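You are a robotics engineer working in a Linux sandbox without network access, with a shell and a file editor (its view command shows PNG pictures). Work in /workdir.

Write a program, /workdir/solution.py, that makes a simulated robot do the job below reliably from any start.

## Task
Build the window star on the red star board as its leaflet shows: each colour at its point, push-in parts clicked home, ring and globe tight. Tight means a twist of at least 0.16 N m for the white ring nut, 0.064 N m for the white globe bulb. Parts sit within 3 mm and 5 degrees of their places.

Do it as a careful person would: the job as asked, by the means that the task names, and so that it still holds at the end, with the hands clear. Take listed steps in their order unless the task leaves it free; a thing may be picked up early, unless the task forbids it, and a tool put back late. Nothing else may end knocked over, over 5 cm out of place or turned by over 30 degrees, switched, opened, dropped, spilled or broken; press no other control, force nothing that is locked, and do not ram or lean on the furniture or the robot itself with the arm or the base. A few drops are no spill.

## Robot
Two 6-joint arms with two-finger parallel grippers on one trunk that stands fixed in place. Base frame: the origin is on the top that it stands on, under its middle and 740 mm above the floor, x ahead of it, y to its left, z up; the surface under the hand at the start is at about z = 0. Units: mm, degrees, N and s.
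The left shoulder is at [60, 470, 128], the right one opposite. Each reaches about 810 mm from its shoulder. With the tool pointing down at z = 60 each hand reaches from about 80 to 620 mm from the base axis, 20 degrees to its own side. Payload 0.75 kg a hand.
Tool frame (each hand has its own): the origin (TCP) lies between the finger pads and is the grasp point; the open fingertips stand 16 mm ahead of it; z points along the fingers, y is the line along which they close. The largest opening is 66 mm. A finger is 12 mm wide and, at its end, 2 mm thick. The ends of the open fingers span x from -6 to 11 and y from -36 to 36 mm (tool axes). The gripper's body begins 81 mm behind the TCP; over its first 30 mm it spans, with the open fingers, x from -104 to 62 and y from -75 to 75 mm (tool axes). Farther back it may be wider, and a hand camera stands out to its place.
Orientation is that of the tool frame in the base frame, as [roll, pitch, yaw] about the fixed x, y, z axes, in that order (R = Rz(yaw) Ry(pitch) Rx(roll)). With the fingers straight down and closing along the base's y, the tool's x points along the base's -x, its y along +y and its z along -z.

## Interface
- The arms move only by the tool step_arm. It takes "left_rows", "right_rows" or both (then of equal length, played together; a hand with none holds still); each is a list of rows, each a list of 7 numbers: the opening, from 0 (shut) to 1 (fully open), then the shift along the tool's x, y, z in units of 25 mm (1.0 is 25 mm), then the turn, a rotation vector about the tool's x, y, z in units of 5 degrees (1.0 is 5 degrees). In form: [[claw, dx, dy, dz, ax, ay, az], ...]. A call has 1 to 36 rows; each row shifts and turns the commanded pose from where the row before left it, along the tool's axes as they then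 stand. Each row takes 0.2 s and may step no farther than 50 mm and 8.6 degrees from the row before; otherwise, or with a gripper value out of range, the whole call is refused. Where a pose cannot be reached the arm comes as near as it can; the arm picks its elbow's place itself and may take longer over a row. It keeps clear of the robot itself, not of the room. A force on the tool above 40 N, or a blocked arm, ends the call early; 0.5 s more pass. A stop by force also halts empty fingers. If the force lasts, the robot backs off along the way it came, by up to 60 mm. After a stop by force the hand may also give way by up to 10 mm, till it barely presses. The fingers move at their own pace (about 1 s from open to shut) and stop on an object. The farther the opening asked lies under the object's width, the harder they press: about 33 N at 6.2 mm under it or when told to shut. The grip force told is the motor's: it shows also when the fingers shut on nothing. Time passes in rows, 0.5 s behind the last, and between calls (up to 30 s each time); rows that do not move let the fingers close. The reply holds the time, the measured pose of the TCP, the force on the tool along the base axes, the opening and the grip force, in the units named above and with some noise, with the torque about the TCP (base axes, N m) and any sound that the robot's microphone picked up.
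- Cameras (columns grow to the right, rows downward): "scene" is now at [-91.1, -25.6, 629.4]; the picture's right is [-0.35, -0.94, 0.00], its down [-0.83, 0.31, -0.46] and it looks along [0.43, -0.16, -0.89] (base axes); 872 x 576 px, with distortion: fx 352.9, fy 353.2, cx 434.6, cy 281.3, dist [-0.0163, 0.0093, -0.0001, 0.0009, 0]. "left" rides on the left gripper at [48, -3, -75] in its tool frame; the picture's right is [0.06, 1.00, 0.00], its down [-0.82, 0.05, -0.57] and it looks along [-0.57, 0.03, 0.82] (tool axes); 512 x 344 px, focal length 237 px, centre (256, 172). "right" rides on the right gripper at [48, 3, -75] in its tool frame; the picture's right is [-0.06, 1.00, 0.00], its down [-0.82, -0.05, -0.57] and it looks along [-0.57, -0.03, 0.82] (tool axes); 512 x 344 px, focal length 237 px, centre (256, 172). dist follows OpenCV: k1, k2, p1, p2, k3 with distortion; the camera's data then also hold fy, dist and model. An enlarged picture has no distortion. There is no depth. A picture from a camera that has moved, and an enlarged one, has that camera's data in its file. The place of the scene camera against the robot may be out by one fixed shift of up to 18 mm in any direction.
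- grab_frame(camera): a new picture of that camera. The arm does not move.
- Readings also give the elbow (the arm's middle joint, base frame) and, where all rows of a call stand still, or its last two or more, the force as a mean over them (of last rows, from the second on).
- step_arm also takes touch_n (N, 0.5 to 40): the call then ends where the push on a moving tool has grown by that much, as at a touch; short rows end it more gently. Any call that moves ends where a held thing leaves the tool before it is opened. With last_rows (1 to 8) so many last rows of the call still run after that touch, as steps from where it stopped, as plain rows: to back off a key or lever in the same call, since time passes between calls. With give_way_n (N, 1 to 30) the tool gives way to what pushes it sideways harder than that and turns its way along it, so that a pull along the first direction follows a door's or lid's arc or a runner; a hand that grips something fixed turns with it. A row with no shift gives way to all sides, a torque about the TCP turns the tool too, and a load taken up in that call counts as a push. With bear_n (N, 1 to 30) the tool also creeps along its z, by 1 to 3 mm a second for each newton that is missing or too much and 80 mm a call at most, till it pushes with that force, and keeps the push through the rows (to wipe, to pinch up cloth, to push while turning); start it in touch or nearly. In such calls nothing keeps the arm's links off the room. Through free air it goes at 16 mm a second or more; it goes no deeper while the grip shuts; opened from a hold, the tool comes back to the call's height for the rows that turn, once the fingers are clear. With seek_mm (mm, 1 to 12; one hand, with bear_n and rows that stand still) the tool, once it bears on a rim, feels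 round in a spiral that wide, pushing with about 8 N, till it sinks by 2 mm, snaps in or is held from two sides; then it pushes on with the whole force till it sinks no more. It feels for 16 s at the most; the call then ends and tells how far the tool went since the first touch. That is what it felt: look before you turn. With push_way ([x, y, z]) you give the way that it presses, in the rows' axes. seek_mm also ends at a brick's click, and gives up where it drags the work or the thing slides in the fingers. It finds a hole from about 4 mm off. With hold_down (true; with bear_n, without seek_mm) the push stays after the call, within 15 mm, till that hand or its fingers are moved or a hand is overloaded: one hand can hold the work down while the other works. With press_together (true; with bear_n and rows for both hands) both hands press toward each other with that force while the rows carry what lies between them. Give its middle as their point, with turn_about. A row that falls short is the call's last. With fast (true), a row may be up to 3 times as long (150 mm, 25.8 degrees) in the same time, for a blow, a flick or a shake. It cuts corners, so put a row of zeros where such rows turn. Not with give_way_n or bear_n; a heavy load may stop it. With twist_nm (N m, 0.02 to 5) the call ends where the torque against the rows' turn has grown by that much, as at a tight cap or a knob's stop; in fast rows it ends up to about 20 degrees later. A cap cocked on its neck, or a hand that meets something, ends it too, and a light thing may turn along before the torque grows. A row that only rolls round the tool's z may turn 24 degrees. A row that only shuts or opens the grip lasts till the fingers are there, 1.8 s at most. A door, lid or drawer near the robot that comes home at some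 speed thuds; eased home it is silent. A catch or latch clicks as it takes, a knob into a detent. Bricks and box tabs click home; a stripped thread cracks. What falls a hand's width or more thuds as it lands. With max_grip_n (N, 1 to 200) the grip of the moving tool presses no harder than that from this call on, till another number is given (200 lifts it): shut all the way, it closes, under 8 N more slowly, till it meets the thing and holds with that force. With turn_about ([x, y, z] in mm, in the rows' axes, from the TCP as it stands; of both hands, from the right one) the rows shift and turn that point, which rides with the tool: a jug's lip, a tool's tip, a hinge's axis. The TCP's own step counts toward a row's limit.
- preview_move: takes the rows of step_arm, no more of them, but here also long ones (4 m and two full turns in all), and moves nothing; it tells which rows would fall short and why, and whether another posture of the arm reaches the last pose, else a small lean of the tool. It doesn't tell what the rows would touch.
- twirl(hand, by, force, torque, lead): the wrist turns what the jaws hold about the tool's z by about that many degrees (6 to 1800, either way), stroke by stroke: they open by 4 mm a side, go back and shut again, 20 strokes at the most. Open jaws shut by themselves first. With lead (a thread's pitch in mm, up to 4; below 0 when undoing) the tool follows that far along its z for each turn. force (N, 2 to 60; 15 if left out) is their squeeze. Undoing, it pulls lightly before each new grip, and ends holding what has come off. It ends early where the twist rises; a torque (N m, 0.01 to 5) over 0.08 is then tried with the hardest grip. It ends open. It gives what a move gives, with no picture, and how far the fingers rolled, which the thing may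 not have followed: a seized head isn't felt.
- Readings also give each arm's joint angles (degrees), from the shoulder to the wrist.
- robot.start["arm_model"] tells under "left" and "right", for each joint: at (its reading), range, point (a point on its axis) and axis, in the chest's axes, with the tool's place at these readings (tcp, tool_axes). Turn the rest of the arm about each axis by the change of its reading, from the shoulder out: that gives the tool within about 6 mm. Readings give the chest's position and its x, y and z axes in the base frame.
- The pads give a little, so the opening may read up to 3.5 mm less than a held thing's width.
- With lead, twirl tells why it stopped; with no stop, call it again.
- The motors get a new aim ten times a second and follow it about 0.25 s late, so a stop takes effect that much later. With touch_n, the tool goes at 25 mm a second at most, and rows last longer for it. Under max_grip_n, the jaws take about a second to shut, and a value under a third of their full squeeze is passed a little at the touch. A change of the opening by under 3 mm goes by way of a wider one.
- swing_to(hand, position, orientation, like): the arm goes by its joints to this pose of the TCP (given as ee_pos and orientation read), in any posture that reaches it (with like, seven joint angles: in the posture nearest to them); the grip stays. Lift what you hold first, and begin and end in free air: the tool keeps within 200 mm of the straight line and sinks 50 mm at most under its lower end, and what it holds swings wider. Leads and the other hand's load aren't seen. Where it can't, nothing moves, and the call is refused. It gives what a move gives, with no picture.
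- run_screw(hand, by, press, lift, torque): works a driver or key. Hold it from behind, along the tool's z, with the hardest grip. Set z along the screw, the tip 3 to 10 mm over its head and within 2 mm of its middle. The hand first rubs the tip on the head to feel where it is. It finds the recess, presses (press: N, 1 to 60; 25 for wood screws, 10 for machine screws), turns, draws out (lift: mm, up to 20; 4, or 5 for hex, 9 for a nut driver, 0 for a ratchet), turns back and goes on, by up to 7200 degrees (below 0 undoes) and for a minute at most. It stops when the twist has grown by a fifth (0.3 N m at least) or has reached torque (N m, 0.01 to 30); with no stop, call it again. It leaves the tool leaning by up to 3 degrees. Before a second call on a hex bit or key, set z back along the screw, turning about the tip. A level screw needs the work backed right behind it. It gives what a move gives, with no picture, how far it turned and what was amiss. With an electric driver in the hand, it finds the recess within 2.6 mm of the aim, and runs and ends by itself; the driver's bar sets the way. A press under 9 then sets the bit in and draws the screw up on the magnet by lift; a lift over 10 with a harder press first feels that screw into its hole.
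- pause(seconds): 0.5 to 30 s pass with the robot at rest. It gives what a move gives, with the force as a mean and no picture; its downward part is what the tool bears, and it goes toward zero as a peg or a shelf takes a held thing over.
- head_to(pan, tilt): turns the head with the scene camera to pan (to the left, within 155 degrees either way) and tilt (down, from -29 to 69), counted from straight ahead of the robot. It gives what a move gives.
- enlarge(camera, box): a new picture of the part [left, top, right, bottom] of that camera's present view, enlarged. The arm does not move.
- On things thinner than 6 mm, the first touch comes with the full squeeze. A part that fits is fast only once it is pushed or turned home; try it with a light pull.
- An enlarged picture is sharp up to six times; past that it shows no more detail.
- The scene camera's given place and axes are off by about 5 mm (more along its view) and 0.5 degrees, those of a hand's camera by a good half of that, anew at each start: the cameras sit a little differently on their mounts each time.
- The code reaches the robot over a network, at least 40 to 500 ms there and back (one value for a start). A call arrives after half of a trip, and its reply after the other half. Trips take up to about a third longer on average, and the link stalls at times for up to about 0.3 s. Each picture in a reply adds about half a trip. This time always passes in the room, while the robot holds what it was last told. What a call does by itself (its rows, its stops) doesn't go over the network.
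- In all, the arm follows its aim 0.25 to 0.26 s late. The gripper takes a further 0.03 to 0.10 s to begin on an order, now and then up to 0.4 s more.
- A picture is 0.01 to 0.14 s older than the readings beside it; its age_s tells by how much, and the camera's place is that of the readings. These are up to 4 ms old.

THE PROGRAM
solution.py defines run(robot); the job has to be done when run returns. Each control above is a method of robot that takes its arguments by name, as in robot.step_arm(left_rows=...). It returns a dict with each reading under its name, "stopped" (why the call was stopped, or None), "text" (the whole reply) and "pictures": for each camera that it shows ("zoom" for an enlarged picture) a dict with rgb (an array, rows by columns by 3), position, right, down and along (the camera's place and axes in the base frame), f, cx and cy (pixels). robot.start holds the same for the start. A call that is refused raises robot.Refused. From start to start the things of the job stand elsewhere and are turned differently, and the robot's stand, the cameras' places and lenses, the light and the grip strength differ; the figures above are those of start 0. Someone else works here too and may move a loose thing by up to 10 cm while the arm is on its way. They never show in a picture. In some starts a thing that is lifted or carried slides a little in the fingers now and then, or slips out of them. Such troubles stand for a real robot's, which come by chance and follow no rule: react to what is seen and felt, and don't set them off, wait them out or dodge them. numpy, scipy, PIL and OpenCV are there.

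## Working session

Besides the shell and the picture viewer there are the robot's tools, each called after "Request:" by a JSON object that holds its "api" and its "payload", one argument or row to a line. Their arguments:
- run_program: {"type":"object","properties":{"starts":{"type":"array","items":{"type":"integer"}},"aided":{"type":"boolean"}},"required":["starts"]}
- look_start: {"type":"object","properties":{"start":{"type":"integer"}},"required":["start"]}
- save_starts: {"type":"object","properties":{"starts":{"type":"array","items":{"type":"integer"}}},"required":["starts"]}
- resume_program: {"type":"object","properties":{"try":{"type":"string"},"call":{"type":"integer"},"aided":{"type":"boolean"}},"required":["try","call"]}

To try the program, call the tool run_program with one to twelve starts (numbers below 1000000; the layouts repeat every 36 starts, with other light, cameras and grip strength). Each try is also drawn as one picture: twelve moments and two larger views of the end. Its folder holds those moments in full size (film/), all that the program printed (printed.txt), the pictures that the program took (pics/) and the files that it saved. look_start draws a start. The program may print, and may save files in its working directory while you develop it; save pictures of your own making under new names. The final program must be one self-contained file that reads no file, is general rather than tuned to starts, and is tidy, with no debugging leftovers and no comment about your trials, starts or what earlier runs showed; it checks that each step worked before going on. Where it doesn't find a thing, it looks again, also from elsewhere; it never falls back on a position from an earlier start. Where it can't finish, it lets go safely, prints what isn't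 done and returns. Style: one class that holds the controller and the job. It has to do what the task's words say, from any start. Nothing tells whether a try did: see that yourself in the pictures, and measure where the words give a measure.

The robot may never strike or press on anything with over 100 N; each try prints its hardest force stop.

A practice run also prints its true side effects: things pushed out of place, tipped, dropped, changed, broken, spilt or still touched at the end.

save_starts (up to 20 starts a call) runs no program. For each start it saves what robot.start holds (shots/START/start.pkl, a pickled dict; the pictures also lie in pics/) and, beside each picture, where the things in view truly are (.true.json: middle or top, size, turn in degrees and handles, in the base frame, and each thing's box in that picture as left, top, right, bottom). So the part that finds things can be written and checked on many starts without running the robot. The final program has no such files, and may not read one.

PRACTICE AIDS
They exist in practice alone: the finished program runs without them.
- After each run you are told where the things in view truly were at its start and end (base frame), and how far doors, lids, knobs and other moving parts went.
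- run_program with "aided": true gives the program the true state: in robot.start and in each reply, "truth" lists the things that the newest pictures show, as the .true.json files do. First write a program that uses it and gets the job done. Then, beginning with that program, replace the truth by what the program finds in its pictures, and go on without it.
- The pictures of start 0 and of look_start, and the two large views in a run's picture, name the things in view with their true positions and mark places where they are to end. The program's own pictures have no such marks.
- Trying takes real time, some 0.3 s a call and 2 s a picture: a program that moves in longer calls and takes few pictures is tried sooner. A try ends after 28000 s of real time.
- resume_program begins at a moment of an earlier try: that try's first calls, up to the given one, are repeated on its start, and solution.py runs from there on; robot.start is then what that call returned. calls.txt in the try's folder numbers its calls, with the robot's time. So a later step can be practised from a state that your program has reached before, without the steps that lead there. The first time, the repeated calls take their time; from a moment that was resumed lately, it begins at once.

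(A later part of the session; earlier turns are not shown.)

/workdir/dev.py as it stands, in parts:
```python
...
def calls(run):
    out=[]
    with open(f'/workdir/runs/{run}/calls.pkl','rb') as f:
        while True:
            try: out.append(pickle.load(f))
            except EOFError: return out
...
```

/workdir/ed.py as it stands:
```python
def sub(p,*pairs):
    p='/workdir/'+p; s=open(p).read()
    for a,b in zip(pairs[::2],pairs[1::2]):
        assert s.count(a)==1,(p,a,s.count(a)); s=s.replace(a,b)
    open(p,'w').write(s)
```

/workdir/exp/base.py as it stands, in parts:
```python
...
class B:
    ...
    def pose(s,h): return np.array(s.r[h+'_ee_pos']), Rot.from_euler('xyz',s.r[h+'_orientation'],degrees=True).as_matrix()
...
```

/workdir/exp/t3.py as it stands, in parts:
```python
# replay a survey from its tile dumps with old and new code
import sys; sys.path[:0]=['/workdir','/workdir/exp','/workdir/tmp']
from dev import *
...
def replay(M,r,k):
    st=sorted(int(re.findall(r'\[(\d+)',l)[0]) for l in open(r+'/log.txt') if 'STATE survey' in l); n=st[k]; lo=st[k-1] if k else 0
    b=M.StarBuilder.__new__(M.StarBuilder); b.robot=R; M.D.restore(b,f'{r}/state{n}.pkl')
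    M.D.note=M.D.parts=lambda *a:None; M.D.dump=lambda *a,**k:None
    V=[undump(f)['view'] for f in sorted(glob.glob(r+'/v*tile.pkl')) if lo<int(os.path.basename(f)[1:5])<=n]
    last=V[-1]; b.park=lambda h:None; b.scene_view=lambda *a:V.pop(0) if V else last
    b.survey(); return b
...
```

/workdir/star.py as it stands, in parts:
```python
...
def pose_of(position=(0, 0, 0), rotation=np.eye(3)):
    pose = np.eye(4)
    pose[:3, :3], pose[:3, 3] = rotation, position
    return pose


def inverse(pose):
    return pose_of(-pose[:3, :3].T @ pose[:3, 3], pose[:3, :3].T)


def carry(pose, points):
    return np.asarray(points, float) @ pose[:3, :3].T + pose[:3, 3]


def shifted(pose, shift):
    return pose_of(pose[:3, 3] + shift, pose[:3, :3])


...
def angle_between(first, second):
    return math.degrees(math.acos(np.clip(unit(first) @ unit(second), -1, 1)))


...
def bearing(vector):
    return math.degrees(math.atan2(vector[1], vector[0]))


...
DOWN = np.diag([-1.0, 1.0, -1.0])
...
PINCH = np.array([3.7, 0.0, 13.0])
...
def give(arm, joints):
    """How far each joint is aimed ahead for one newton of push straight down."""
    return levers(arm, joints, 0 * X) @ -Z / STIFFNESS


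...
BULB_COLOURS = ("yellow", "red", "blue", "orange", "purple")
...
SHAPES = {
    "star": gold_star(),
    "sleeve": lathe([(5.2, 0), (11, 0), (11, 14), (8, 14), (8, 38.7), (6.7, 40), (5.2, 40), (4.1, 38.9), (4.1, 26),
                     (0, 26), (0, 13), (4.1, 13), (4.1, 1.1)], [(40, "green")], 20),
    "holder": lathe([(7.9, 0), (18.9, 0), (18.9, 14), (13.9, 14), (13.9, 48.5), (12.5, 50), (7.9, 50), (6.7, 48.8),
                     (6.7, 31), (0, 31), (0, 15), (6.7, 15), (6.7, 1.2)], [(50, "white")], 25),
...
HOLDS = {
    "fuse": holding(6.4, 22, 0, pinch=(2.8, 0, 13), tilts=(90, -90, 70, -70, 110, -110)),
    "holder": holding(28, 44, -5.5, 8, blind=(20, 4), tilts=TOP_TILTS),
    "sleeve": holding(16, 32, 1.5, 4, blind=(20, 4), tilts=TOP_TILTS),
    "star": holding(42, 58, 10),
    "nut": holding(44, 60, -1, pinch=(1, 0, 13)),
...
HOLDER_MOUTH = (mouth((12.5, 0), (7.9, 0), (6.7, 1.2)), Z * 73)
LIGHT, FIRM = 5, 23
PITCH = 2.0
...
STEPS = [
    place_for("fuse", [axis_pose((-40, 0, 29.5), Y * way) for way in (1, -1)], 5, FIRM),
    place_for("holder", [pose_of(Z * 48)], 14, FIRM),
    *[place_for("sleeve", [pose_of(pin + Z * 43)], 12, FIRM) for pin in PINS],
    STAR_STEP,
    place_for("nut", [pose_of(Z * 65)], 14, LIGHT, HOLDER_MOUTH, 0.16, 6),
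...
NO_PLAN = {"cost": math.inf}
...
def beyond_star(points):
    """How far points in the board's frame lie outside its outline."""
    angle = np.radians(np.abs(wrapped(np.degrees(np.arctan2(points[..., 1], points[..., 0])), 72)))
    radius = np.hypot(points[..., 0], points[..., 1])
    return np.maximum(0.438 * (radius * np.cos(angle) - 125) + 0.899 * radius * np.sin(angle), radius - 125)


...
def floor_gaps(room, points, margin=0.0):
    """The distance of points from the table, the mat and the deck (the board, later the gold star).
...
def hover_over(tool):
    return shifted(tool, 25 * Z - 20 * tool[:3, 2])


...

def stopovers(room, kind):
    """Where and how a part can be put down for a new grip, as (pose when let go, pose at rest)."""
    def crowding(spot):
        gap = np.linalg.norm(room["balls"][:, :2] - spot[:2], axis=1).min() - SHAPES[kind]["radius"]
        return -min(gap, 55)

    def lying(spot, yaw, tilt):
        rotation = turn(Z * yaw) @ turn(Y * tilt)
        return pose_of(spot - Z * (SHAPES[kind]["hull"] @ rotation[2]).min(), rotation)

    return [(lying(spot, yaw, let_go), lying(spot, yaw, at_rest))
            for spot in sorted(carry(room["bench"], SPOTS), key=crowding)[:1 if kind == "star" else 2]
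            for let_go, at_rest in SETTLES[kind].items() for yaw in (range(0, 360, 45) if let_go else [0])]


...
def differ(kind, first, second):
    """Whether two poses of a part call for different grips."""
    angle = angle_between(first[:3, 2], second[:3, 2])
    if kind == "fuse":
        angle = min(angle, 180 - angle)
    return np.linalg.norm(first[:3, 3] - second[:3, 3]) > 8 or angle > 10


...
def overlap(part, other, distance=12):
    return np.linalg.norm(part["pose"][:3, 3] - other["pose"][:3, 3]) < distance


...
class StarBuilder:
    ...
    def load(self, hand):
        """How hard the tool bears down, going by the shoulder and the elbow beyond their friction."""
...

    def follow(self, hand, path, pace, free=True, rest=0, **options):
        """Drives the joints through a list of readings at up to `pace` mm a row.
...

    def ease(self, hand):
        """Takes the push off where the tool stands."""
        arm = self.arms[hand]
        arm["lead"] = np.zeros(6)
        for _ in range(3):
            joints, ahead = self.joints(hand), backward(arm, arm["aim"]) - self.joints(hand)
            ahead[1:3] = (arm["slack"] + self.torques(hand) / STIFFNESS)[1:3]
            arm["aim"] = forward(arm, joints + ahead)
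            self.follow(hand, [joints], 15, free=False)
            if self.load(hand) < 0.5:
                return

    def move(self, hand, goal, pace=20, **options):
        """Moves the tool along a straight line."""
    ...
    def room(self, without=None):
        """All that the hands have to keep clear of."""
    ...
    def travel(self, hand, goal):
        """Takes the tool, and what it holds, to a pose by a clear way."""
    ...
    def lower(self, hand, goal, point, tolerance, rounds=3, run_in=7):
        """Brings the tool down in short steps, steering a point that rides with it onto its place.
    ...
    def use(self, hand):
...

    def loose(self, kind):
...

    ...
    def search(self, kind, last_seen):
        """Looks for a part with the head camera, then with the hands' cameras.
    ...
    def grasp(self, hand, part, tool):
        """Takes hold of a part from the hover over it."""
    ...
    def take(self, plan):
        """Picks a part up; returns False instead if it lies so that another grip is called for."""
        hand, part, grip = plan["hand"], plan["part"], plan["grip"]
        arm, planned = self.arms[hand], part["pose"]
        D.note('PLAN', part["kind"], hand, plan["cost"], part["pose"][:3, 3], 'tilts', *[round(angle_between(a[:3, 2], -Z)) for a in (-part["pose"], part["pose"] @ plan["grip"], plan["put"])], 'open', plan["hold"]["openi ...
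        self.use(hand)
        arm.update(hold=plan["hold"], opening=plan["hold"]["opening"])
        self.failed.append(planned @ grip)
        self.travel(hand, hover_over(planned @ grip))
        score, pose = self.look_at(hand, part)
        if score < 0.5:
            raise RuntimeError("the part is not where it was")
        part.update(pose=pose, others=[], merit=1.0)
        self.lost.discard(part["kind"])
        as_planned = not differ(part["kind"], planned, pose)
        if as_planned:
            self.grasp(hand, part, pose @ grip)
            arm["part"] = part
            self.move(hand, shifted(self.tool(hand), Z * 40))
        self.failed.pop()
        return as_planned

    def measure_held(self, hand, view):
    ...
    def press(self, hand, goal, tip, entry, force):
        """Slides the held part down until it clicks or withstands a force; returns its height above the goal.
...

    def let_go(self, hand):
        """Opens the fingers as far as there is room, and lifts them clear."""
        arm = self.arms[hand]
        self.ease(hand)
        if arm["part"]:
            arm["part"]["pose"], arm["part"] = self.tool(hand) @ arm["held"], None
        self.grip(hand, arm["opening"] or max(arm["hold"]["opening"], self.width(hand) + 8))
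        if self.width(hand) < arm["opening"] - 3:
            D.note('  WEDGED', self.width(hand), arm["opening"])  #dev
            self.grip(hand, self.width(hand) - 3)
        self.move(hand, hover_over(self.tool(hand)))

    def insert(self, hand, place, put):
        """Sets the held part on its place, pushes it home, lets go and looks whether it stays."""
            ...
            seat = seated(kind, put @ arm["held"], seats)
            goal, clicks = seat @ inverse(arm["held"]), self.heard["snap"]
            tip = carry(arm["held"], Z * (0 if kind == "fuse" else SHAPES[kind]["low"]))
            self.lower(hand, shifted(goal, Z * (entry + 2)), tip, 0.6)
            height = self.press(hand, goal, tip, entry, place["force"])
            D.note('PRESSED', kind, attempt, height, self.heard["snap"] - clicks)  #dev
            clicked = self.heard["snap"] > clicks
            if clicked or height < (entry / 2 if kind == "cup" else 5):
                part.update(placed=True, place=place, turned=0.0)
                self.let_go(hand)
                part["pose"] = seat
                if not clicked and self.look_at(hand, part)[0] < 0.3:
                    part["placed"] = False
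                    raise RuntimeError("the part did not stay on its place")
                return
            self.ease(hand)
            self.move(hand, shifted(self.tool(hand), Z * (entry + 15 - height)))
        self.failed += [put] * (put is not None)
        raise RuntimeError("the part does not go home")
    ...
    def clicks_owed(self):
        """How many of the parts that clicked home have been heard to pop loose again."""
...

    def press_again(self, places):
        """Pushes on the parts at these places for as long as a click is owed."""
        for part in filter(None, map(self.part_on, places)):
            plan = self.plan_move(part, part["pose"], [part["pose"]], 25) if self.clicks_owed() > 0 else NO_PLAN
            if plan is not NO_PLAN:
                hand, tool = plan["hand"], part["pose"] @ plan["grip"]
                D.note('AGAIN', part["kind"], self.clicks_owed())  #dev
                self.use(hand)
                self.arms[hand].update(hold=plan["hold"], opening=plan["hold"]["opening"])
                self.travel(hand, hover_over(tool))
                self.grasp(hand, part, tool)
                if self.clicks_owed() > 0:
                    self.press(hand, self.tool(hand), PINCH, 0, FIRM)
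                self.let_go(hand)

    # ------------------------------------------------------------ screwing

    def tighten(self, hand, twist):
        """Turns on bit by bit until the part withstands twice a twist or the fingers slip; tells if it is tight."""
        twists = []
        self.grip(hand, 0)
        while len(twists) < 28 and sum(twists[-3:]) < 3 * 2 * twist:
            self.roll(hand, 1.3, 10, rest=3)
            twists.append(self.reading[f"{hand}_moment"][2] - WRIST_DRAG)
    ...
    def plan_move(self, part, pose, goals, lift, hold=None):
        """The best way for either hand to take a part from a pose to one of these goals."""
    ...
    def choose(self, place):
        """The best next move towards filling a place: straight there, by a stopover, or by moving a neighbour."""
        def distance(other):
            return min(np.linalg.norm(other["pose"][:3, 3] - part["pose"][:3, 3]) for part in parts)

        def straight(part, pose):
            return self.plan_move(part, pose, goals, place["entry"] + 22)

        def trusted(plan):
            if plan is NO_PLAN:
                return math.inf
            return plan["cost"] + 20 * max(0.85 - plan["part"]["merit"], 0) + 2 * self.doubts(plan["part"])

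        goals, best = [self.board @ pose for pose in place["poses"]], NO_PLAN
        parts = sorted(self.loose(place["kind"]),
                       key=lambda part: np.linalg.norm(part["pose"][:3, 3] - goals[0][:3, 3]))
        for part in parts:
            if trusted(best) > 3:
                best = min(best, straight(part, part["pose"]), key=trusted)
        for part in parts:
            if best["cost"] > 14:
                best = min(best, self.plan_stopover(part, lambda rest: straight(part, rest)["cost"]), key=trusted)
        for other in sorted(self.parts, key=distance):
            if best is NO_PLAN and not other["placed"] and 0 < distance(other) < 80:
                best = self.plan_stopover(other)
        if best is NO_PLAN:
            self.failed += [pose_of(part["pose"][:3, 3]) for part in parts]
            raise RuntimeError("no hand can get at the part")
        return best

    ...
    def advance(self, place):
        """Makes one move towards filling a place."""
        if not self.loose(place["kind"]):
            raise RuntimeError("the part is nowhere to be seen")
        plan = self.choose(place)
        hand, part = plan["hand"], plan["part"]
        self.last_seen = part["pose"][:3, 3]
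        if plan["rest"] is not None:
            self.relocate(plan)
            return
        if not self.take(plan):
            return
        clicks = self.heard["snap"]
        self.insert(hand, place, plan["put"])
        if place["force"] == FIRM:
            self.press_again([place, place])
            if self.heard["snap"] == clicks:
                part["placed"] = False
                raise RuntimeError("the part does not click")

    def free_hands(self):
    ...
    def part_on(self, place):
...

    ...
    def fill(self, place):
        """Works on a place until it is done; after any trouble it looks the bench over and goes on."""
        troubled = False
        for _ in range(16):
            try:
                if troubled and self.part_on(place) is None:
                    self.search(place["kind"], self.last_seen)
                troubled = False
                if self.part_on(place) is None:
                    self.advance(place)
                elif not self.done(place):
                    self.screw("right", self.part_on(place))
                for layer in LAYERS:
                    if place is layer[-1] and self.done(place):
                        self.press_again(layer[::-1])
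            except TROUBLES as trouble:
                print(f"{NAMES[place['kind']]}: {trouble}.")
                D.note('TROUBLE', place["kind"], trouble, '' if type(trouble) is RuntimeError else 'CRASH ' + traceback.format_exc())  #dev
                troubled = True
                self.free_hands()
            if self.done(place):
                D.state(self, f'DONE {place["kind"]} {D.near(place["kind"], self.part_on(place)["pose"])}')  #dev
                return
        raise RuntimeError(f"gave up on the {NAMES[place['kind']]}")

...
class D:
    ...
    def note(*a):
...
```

```bash
cd /workdir && cat exp/res1.py; python - <<'E'
from dev import *
import re, collections
C=calls('033_start115')
for a,b in((1389,1393),(1460,1464),(1469,1474),(1527,1531)):
  for n in range(a,b+1):
    name,k,r,_=C[n-1]; rows=np.array(k.get('right_rows',[[0]*7]))
    print(n,len(rows),round(rows[-1,0],2),(rows[:,1:4].sum(0)*25).round(1),r.get('right_ee_pos'),r.get('right_wrist_force'),r.get('right_gripper_width'),r.get('heard'))
  print()
C=calls('032_start68')
for n in range(791,795):
    name,k,r,_=C[n-1]; rows=np.array(k.get('right_rows',[[0]*7]))
    print(n,len(rows),round(rows[-1,0],2),(rows[:,1:4].sum(0)*25).round(1),r.get('right_ee_pos'),r.get('right_wrist_force'),r.get('right_gripper_width'),r.get('heard'))
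L=collections.defaultdict(list); pops=collections.Counter()
for f in glob.glob('runs/0[23][0-9]_*/log.txt'):
    if f<'runs/027': continue
    T=open(f).read().split('\n'); mx=0
    for i,l in enumerate(T):
        m=re.search(r'push ([\d.]+) \[.*?\] ([-\d.]+)',l)
        if m: mx=max(mx,float(m[2]))
        elif 'lower' in l: mx=0
        m=re.search(r'PRESSED (\w+) \d ([-\d.]+) 1',l)
        if m:
            k=m[1] if m[1] in('fuse','holder','sleeve') else 'bulb'; L[k].append(mx); pops[k]+=any("'pop'" in x for x in T[i+1:i+3])
for k,v in L.items(): print(k,len(v),np.percentile(v,[5,50,90,97,100]),pops[k])
E
```

```text
def body(robot):
    b=StarBuilder.__new__(StarBuilder); b.robot=robot; D.restore(b,'/workdir/runs/025_start52/state130.pkl')
    b.bench=b.board
    for a in b.arms.values():
        for s in a['sightings']: s['target']=np.eye(4) if s['joints'] is None else b.board
    D.max_clock=420
    b.follow_board()
    for place in STEPS: b.fill(place)
def run(robot): dev_run(robot,body)
1389 1 0.0 [ 6.2 -1.   8.4] [442.8, -85.7, 80.1] [-1.6, -2.1, 21.8] 14.3 None
1390 1 0.0 [ 6.1 -1.   8.4] [442.8, -85.7, 80.0] [-0.2, 0.0, 27.8] 14.3 None
1391 5 0.0 [-36.    3.9 -52.1] [442.8, -85.8, 80.6] [-2.6, -1.1, -4.2] 14.3 None
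1392 1 0.52 [0. 0. 0.] [444.2, -84.5, 81.1] [3.5, 4.7, -0.9] 34.1 pop
1393 4 0.52 [-12.9   6.  -52.4] [439.4, -87.1, 126.7] [0.1, -0.4, -4.1] 34.1 None

1460 1 0.0 [ 6.3 -1.   9.1] [395.3, -15.6, 79.6] [1.9, 4.3, 27.3] 14.3 None
1461 1 0.0 [ 1.1 -0.2  4.6] [395.4, -15.5, 79.4] [1.7, 4.4, 34.8] 14.6 None
1462 6 0.0 [-38.7   7.8 -69. ] [394.8, -16.0, 82.2] [-1.2, -1.8, -8.2] 14.6 pop
1463 1 0.52 [0. 0. 0.] [396.7, -13.7, 89.1] [1.8, 2.1, -3.5] 34.4 snap
1464 4 0.52 [-15.7   5.7 -61. ] [393.2, -17.6, 151.6] [-1.2, -0.8, -4.2] 34.4 None

1469 2 0.52 [0.6 0.4 1.9] [395.7, -15.7, 88.6] [-0.1, -0.6, 2.8] 34.4 None
1470 2 0.52 [ 0.2  0.3 -0.1] [395.7, -15.8, 88.3] [-0.3, -0.9, 1.5] 34.4 None
1471 2 0.52 [1.1 0.3 3. ] [396.0, -15.8, 86.4] [0.4, 0.2, 3.8] 34.4 None
1472 1 0.0 [0. 0. 0.] [394.3, -16.0, 82.5] [-2.9, -4.4, 1.3] 14.9 pop
1473 1 0.0 [0. 0. 0.] [394.7, -16.0, 82.7] [0.8, 4.2, 6.0] 14.6 snap
1474 1 0.0 [2.6 0.4 5.7] [394.7, -16.0, 82.6] [-1.7, -2.0, 7.6] 14.3 None

1527 1 0.0 [ 6.  -0.8  7.1] [313.2, -41.8, 82.5] [-0.5, 2.2, 28.1] 14.3 None
1528 1 0.0 [ 5.9 -0.6  7.1] [313.1, -42.1, 80.1] [-1.3, 0.0, 30.6] 14.3 None
1529 1 0.0 [ 0.5 -0.1  2.2] [313.1, -42.1, 80.0] [-1.0, 0.9, 34.9] 14.3 None
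1530 5 0.0 [-40.2   5.5 -55.3] [313.1, -42.3, 80.6] [0.2, 0.6, -4.6] 14.3 pop
1531 1 0.52 [0. 0. 0.] [313.6, -42.9, 80.9] [1.9, 1.8, -2.1] 34.4 None

791 1 0.0 [-0.6  0.1 -1.2] [446.1, -86.6, 84.3] [2.2, 2.8, 2.5] 15.1 None
792 1 0.0 [ 0.9 -0.1  3.7] [445.5, -86.7, 83.2] [2.5, 2.3, 8.2] 15.1 snap
793 2 0.0 [ -6.6   3.3 -15.2] [446.0, -86.3, 83.5] [4.0, 4.3, -1.5] 15.1 pop
794 1 0.52 [0. 0. 0.] [446.1, -87.0, 83.8] [0.1, 0.0, -3.4] 34.1 None
holder 54 [ 8.89 10.62 13.46 14.77 17.96] 0
sleeve 269 [ 1.38  4.62  8.63 10.02 20.43] 0
bulb 256 [ 1.65  4.34  7.95  9.92 14.42] 3
fuse 53 [ 4.06  6.66  8.85  9.86 13.18] 0
```

```bash
cd /workdir && cp star.py tmp/star_old.py && python - <<'E'
from ed import sub
sub('src/g_control.py','''    def ease(self, hand):
        """Takes the push off where the tool stands."""''','''    def ease(self, hand, keep=0):
        """Takes the push off where the tool stands, all but `keep` newtons."""''')
sub('src/g_control.py','''            self.follow(hand, [joints], 15, free=False)
            if self.load(hand) < 0.5:''','''            self.follow(hand, [joints + give(arm, joints) * keep], 15, free=False)
            if self.load(hand) < 0.5 + 1.5 * keep:''')
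sub('src/h_job.py','''    def let_go(self, hand):
        """Opens the fingers as far as there is room, and lifts them clear."""
        arm = self.arms[hand]
        self.ease(hand)
''','''    def let_go(self, hand, place=None):
        """Opens the fingers as far as there is room, and lifts them clear.

        A bulb pops out of its place at the least pull, so it is let go with a little push left on.
        """
        arm = self.arms[hand]
        self.ease(hand, 4 if place and place["kind"] in BULB_COLOURS else 0)
''')
sub('src/h_job.py','''                part.update(placed=True, place=place, turned=0.0)
                self.let_go(hand)
''','''                part.update(placed=True, place=place, turned=0.0)
                self.let_go(hand, place)
''')
s=open('src/h_job.py').read()
i=s.index('    def press_again('); j=s.index('    # ------------------------------------------------------------ screwing')
s=s[:i]+'''    def claim_click(self, part):
        """Counts a part as home if it lies on a place of its kind and a click is not yet accounted for."""
        for place in STEPS:
            open_to_it = place["kind"] == part["kind"] and place["force"] == FIRM and self.part_on(place) is None
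            if open_to_it and self.clicks_owed() < 0 and overlap(part, {"pose": self.board @ place["poses"][0]}, 8):
                part.update(placed=True, place=place, pose=self.board @ place["poses"][0])

    def press_fuse(self, hand, part):
        """Pushes the fuse down into its clips with the tips of the shut fingers."""
        tip, rotation = np.array([3.7, 0, 16]), self.board[:3, :3] @ DOWN
        tool = pose_of(part["pose"][:3, 3] + Z * SHAPES["fuse"]["radius"] - rotation @ tip, rotation)
        self.use(hand)
        self.arms[hand].update(hold=HOLDS["fuse"], opening=1.0)
        self.travel(hand, hover_over(tool))
        self.lower(hand, shifted(tool, Z * 9), tip, 0.8)
        self.press(hand, tool, tip, 7, AGAIN)
        self.let_go(hand)

    def press_gripped(self, part):
        """Grips a part on its place and pushes it down."""
        plan = self.plan_move(part, part["pose"], [part["pose"]], 25)
        if plan is not NO_PLAN:
            hand, tool = plan["hand"], part["pose"] @ plan["grip"]
            self.use(hand)
            self.arms[hand].update(hold=plan["hold"], opening=plan["hold"]["opening"])
            self.travel(hand, hover_over(tool))
            self.grasp(hand, part, tool)
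            self.press(hand, self.tool(hand), PINCH, 0, FIRM if part["kind"] in ("holder", "globe") else AGAIN)
            self.let_go(hand, part["place"])

    def press_again(self, places, owed=0):
        """Pushes on the parts at these places, twice over, for as long as more than so many clicks are owed."""
        for part in filter(None, map(self.part_on, 2 * places)):
            if self.clicks_owed() <= owed:
                return
            D.note('AGAIN', part["kind"], self.clicks_owed())  #dev
            if part["kind"] == "fuse":
                self.press_fuse("right", part)
            else:
                self.press_gripped(part)

'''+s[j:]
open('src/h_job.py','w').write(s)
sub('src/c_kit.py','LIGHT, FIRM = 5, 23','''# Pushes: to set a part down, to click it home, and to try once more on one that sits on its place.
LIGHT, FIRM, AGAIN = 5, 23, 13''')
sub('src/h_job.py','''        clicks = self.heard["snap"]
        self.insert(hand, place, plan["put"])
        if place["force"] == FIRM:
            self.press_again([place, place])
            if self.heard["snap"] == clicks:
                part["placed"] = False
                raise RuntimeError("the part does not click")
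''','''        clicks, owed = self.heard["snap"], self.clicks_owed()
        try:
            self.insert(hand, place, plan["put"])
            if place["force"] == FIRM:
                self.press_again([place], owed)
        finally:
            part["placed"] &= place["force"] != FIRM or self.heard["snap"] > clicks
        if not part["placed"]:
            raise RuntimeError("the part does not click")
''')
sub('src/h_job.py',"self.press_again(layer[::-1])","self.press_again(layer)")
sub('src/h_job.py','''        as_planned = not differ(part["kind"], planned, pose)
        if as_planned:
            self.grasp(hand, part, pose @ grip)
            arm["part"] = part
            self.move(hand, shifted(self.tool(hand), Z * 40))
        self.failed.pop()
        return as_planned
''','''        if not differ(part["kind"], planned, pose):
            self.grasp(hand, part, pose @ grip)
            self.claim_click(part)
            if part["placed"]:
                self.let_go(hand, part["place"])
            else:
                arm["part"] = part
                self.move(hand, shifted(self.tool(hand), Z * 40))
        self.failed.pop()
        return arm["part"] is part
''')
sub('src/h_job.py','''returns False instead if it lies so that another grip is called for."""''','''returns False instead if another grip is called for, or if it has clicked home."""''')
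sub('src/h_job.py','''            if trusted(best) > 3:
''','''            if trusted(best) > 3 and (part["kind"] != "fuse" or lies_flat(self.room(), part["pose"])):
''')
sub('src/f_plan.py','''def stopovers(room, kind):''','''def lies_flat(room, fuse):
    """Whether the fuse lies with both ends on the table or the mat; only from there is its grip known exactly."""
    ends = carry(fuse, [10 * Z, -10 * Z])
    return floor_gaps(room, ends).max() < 5.5 and beyond_star(carry(inverse(room["bench"]), ends)).min() > 0


def stopovers(room, kind):''')
E
./mk.sh; cat > exp/t8.py <<'E'
import sys; sys.path[:0]=['/workdir','/workdir/exp','/workdir/tmp']
from t3 import *
o=S.settle
def st(room,view,kind,pose):
    p=o(room,view,kind,pose)
    if kind=='fuse' and np.linalg.norm(p['pose'][:2,3]-[230,80])<25: print('  ',round(S.angle_between(S.Z,pose[:3,2])),round(S.bearing(pose[:3,2])),'->',round(S.angle_between(S.Z,p['pose'][:3,2])),round(S.bearing(p['pose'][:3,2])),p['pose'][:3,3],round(p['merit'],2),S.lies_flat(room,p['pose']))
    return p
S.settle=st
for r in ('033_start115','030_start79'):
    b=replay(S,'runs/'+r,0); print(b.board[:3,3],[(p['pose'][:3,3],len(p['others'])) for p in b.loose('fuse')])
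E
python exp/t8.py; grep -h "look fuse" runs/0*_start{7,43,79}/log.txt | head -8 | sed -E 's/ +/ /g'
```

```text
   90 10 -> 90 14 [227.58  82.11  14.21] 0.71 False
   90 20 -> 90 14 [227.6   82.13  14.21] 0.72 False
   125 12 -> 127 15 [226.48  81.29  23.28] 0.04 False
   90 10 -> 90 14 [227.58  82.11  14.21] 0.71 False
   55 0 -> 40 -3 [250.51  85.22  25.27] 0.0 False
   90 0 -> 90 14 [227.72  82.09  14.2 ] 0.09 False
   125 12 -> 136 18 [233.68  82.89  24.67] 0.07 False
   55 0 -> 39 -1 [250.59  85.51  25.44] 0.0 False
   90 10 -> 90 14 [227.82  82.22  14.21] 0.83 False
   90 20 -> 90 14 [227.82  82.22  14.21] 0.83 False
   125 12 -> 133 16 [227.01  81.41  24.3 ] 0.04 False
   90 10 -> 90 14 [227.82  82.22  14.21] 0.83 False
[369.16 -79.54   0.  ] [(array([227.82,  82.22,  14.21]), 0)]
   90 10 -> 90 14 [225.62  84.47  14.22] 0.67 False
   125 12 -> 133 15 [225.    83.89  24.22] 0.03 False
   90 10 -> 90 14 [225.62  84.47  14.22] 0.67 False
   55 0 -> 42 -2 [248.5   87.78  25.05] 0.0 False
   90 0 -> 90 3 [227.35  87.55  14.2 ] 0.14 False
   125 12 -> 134 19 [231.68  85.13  24.5 ] 0.06 False
   125 0 -> 135 19 [231.69  85.14  24.57] 0.07 False
   90 10 -> 90 15 [225.75  84.65  14.21] 0.71 False
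   90 10 -> 90 7 [252.45  89.78  14.23] 0.08 True
   90 0 -> 90 7 [252.44  89.78  14.24] 0.08 True
   125 12 -> 130 16 [225.06  84.1   23.66] 0.03 False
   90 10 -> 90 15 [225.75  84.65  14.21] 0.71 False
   90 10 -> 90 7 [252.45  89.78  14.23] 0.08 True
[365.64 -78.25   0.  ] [(array([225.75,  84.65,  14.21]), 0)]
[29 49s] look fuse [ 0.99 -0.05 0.52 0.69 -3.04 -2.77] 0.52 err [-0.6 -0.7 2.7] tilt 87/39
[29 60s] look fuse [ 4.81 0.83 0.5 0.02 -0.09 -1.95] 0.57 err [3.1 0.1 2.7] tilt 90/39
[61 125s] look fuse [-0.11 0.54 0.52 -0.04 0.06 1.06] 0.87 err [1. 0. 0.7] tilt 90/13
[82 162s] look fuse [ 0.83 -0.82 -1.2 -0. 0.03 0.49] 0.97 err [-0.9 0.5 -1. ] tilt 90/6
[29 48s] look fuse [ 1.26 -0.36 0.18 0.02 -0.08 -3.28] 0.58 err [-0.5 -1.1 2.4] tilt 90/39
[77 148s] look fuse [-8.17 8.68 0.23 0.05 0.03 -7. ] -0.18 err [-14.8 -33.1 12.5] tilt 90/44
[96 178s] look fuse [-0.49 -0.64 -1. 0.03 0.03 0.33] 0.99 err [ 0.9 -0.4 -0.8] tilt 90/177
```

```bash
cd /workdir; ls; cat mk.sh final.sh; wc -l src/*.py
```

```text
__pycache__
data
dev.py
ed.py
exp
final.sh
mk.sh
pics
runs
shots
solution.py
solution_022.py
src
src_021
src_022
src_024
src_025
src_027
src_029
src_031
src_032
src_033
star.py
start0
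tmp
#!/bin/bash
cd /workdir; cat src/*.py exp/devtail.py > star.py; if [ -n "$1" ]; then cat star.py "$@" > solution.py; fi
#!/bin/bash
cd /workdir; cat src/*.py | grep -v '#dev$' > solution.py; python -m py_compile solution.py && wc solution.py; grep -n 'D\.' solution.py | grep -v 'BOARD\.' | head
   233 src/a_head.py
   115 src/b_shapes.py
   188 src/c_kit.py
   241 src/d_fit.py
   295 src/f_plan.py
   292 src/fb_find.py
   411 src/g_control.py
   500 src/h_job.py
  2275 total
```

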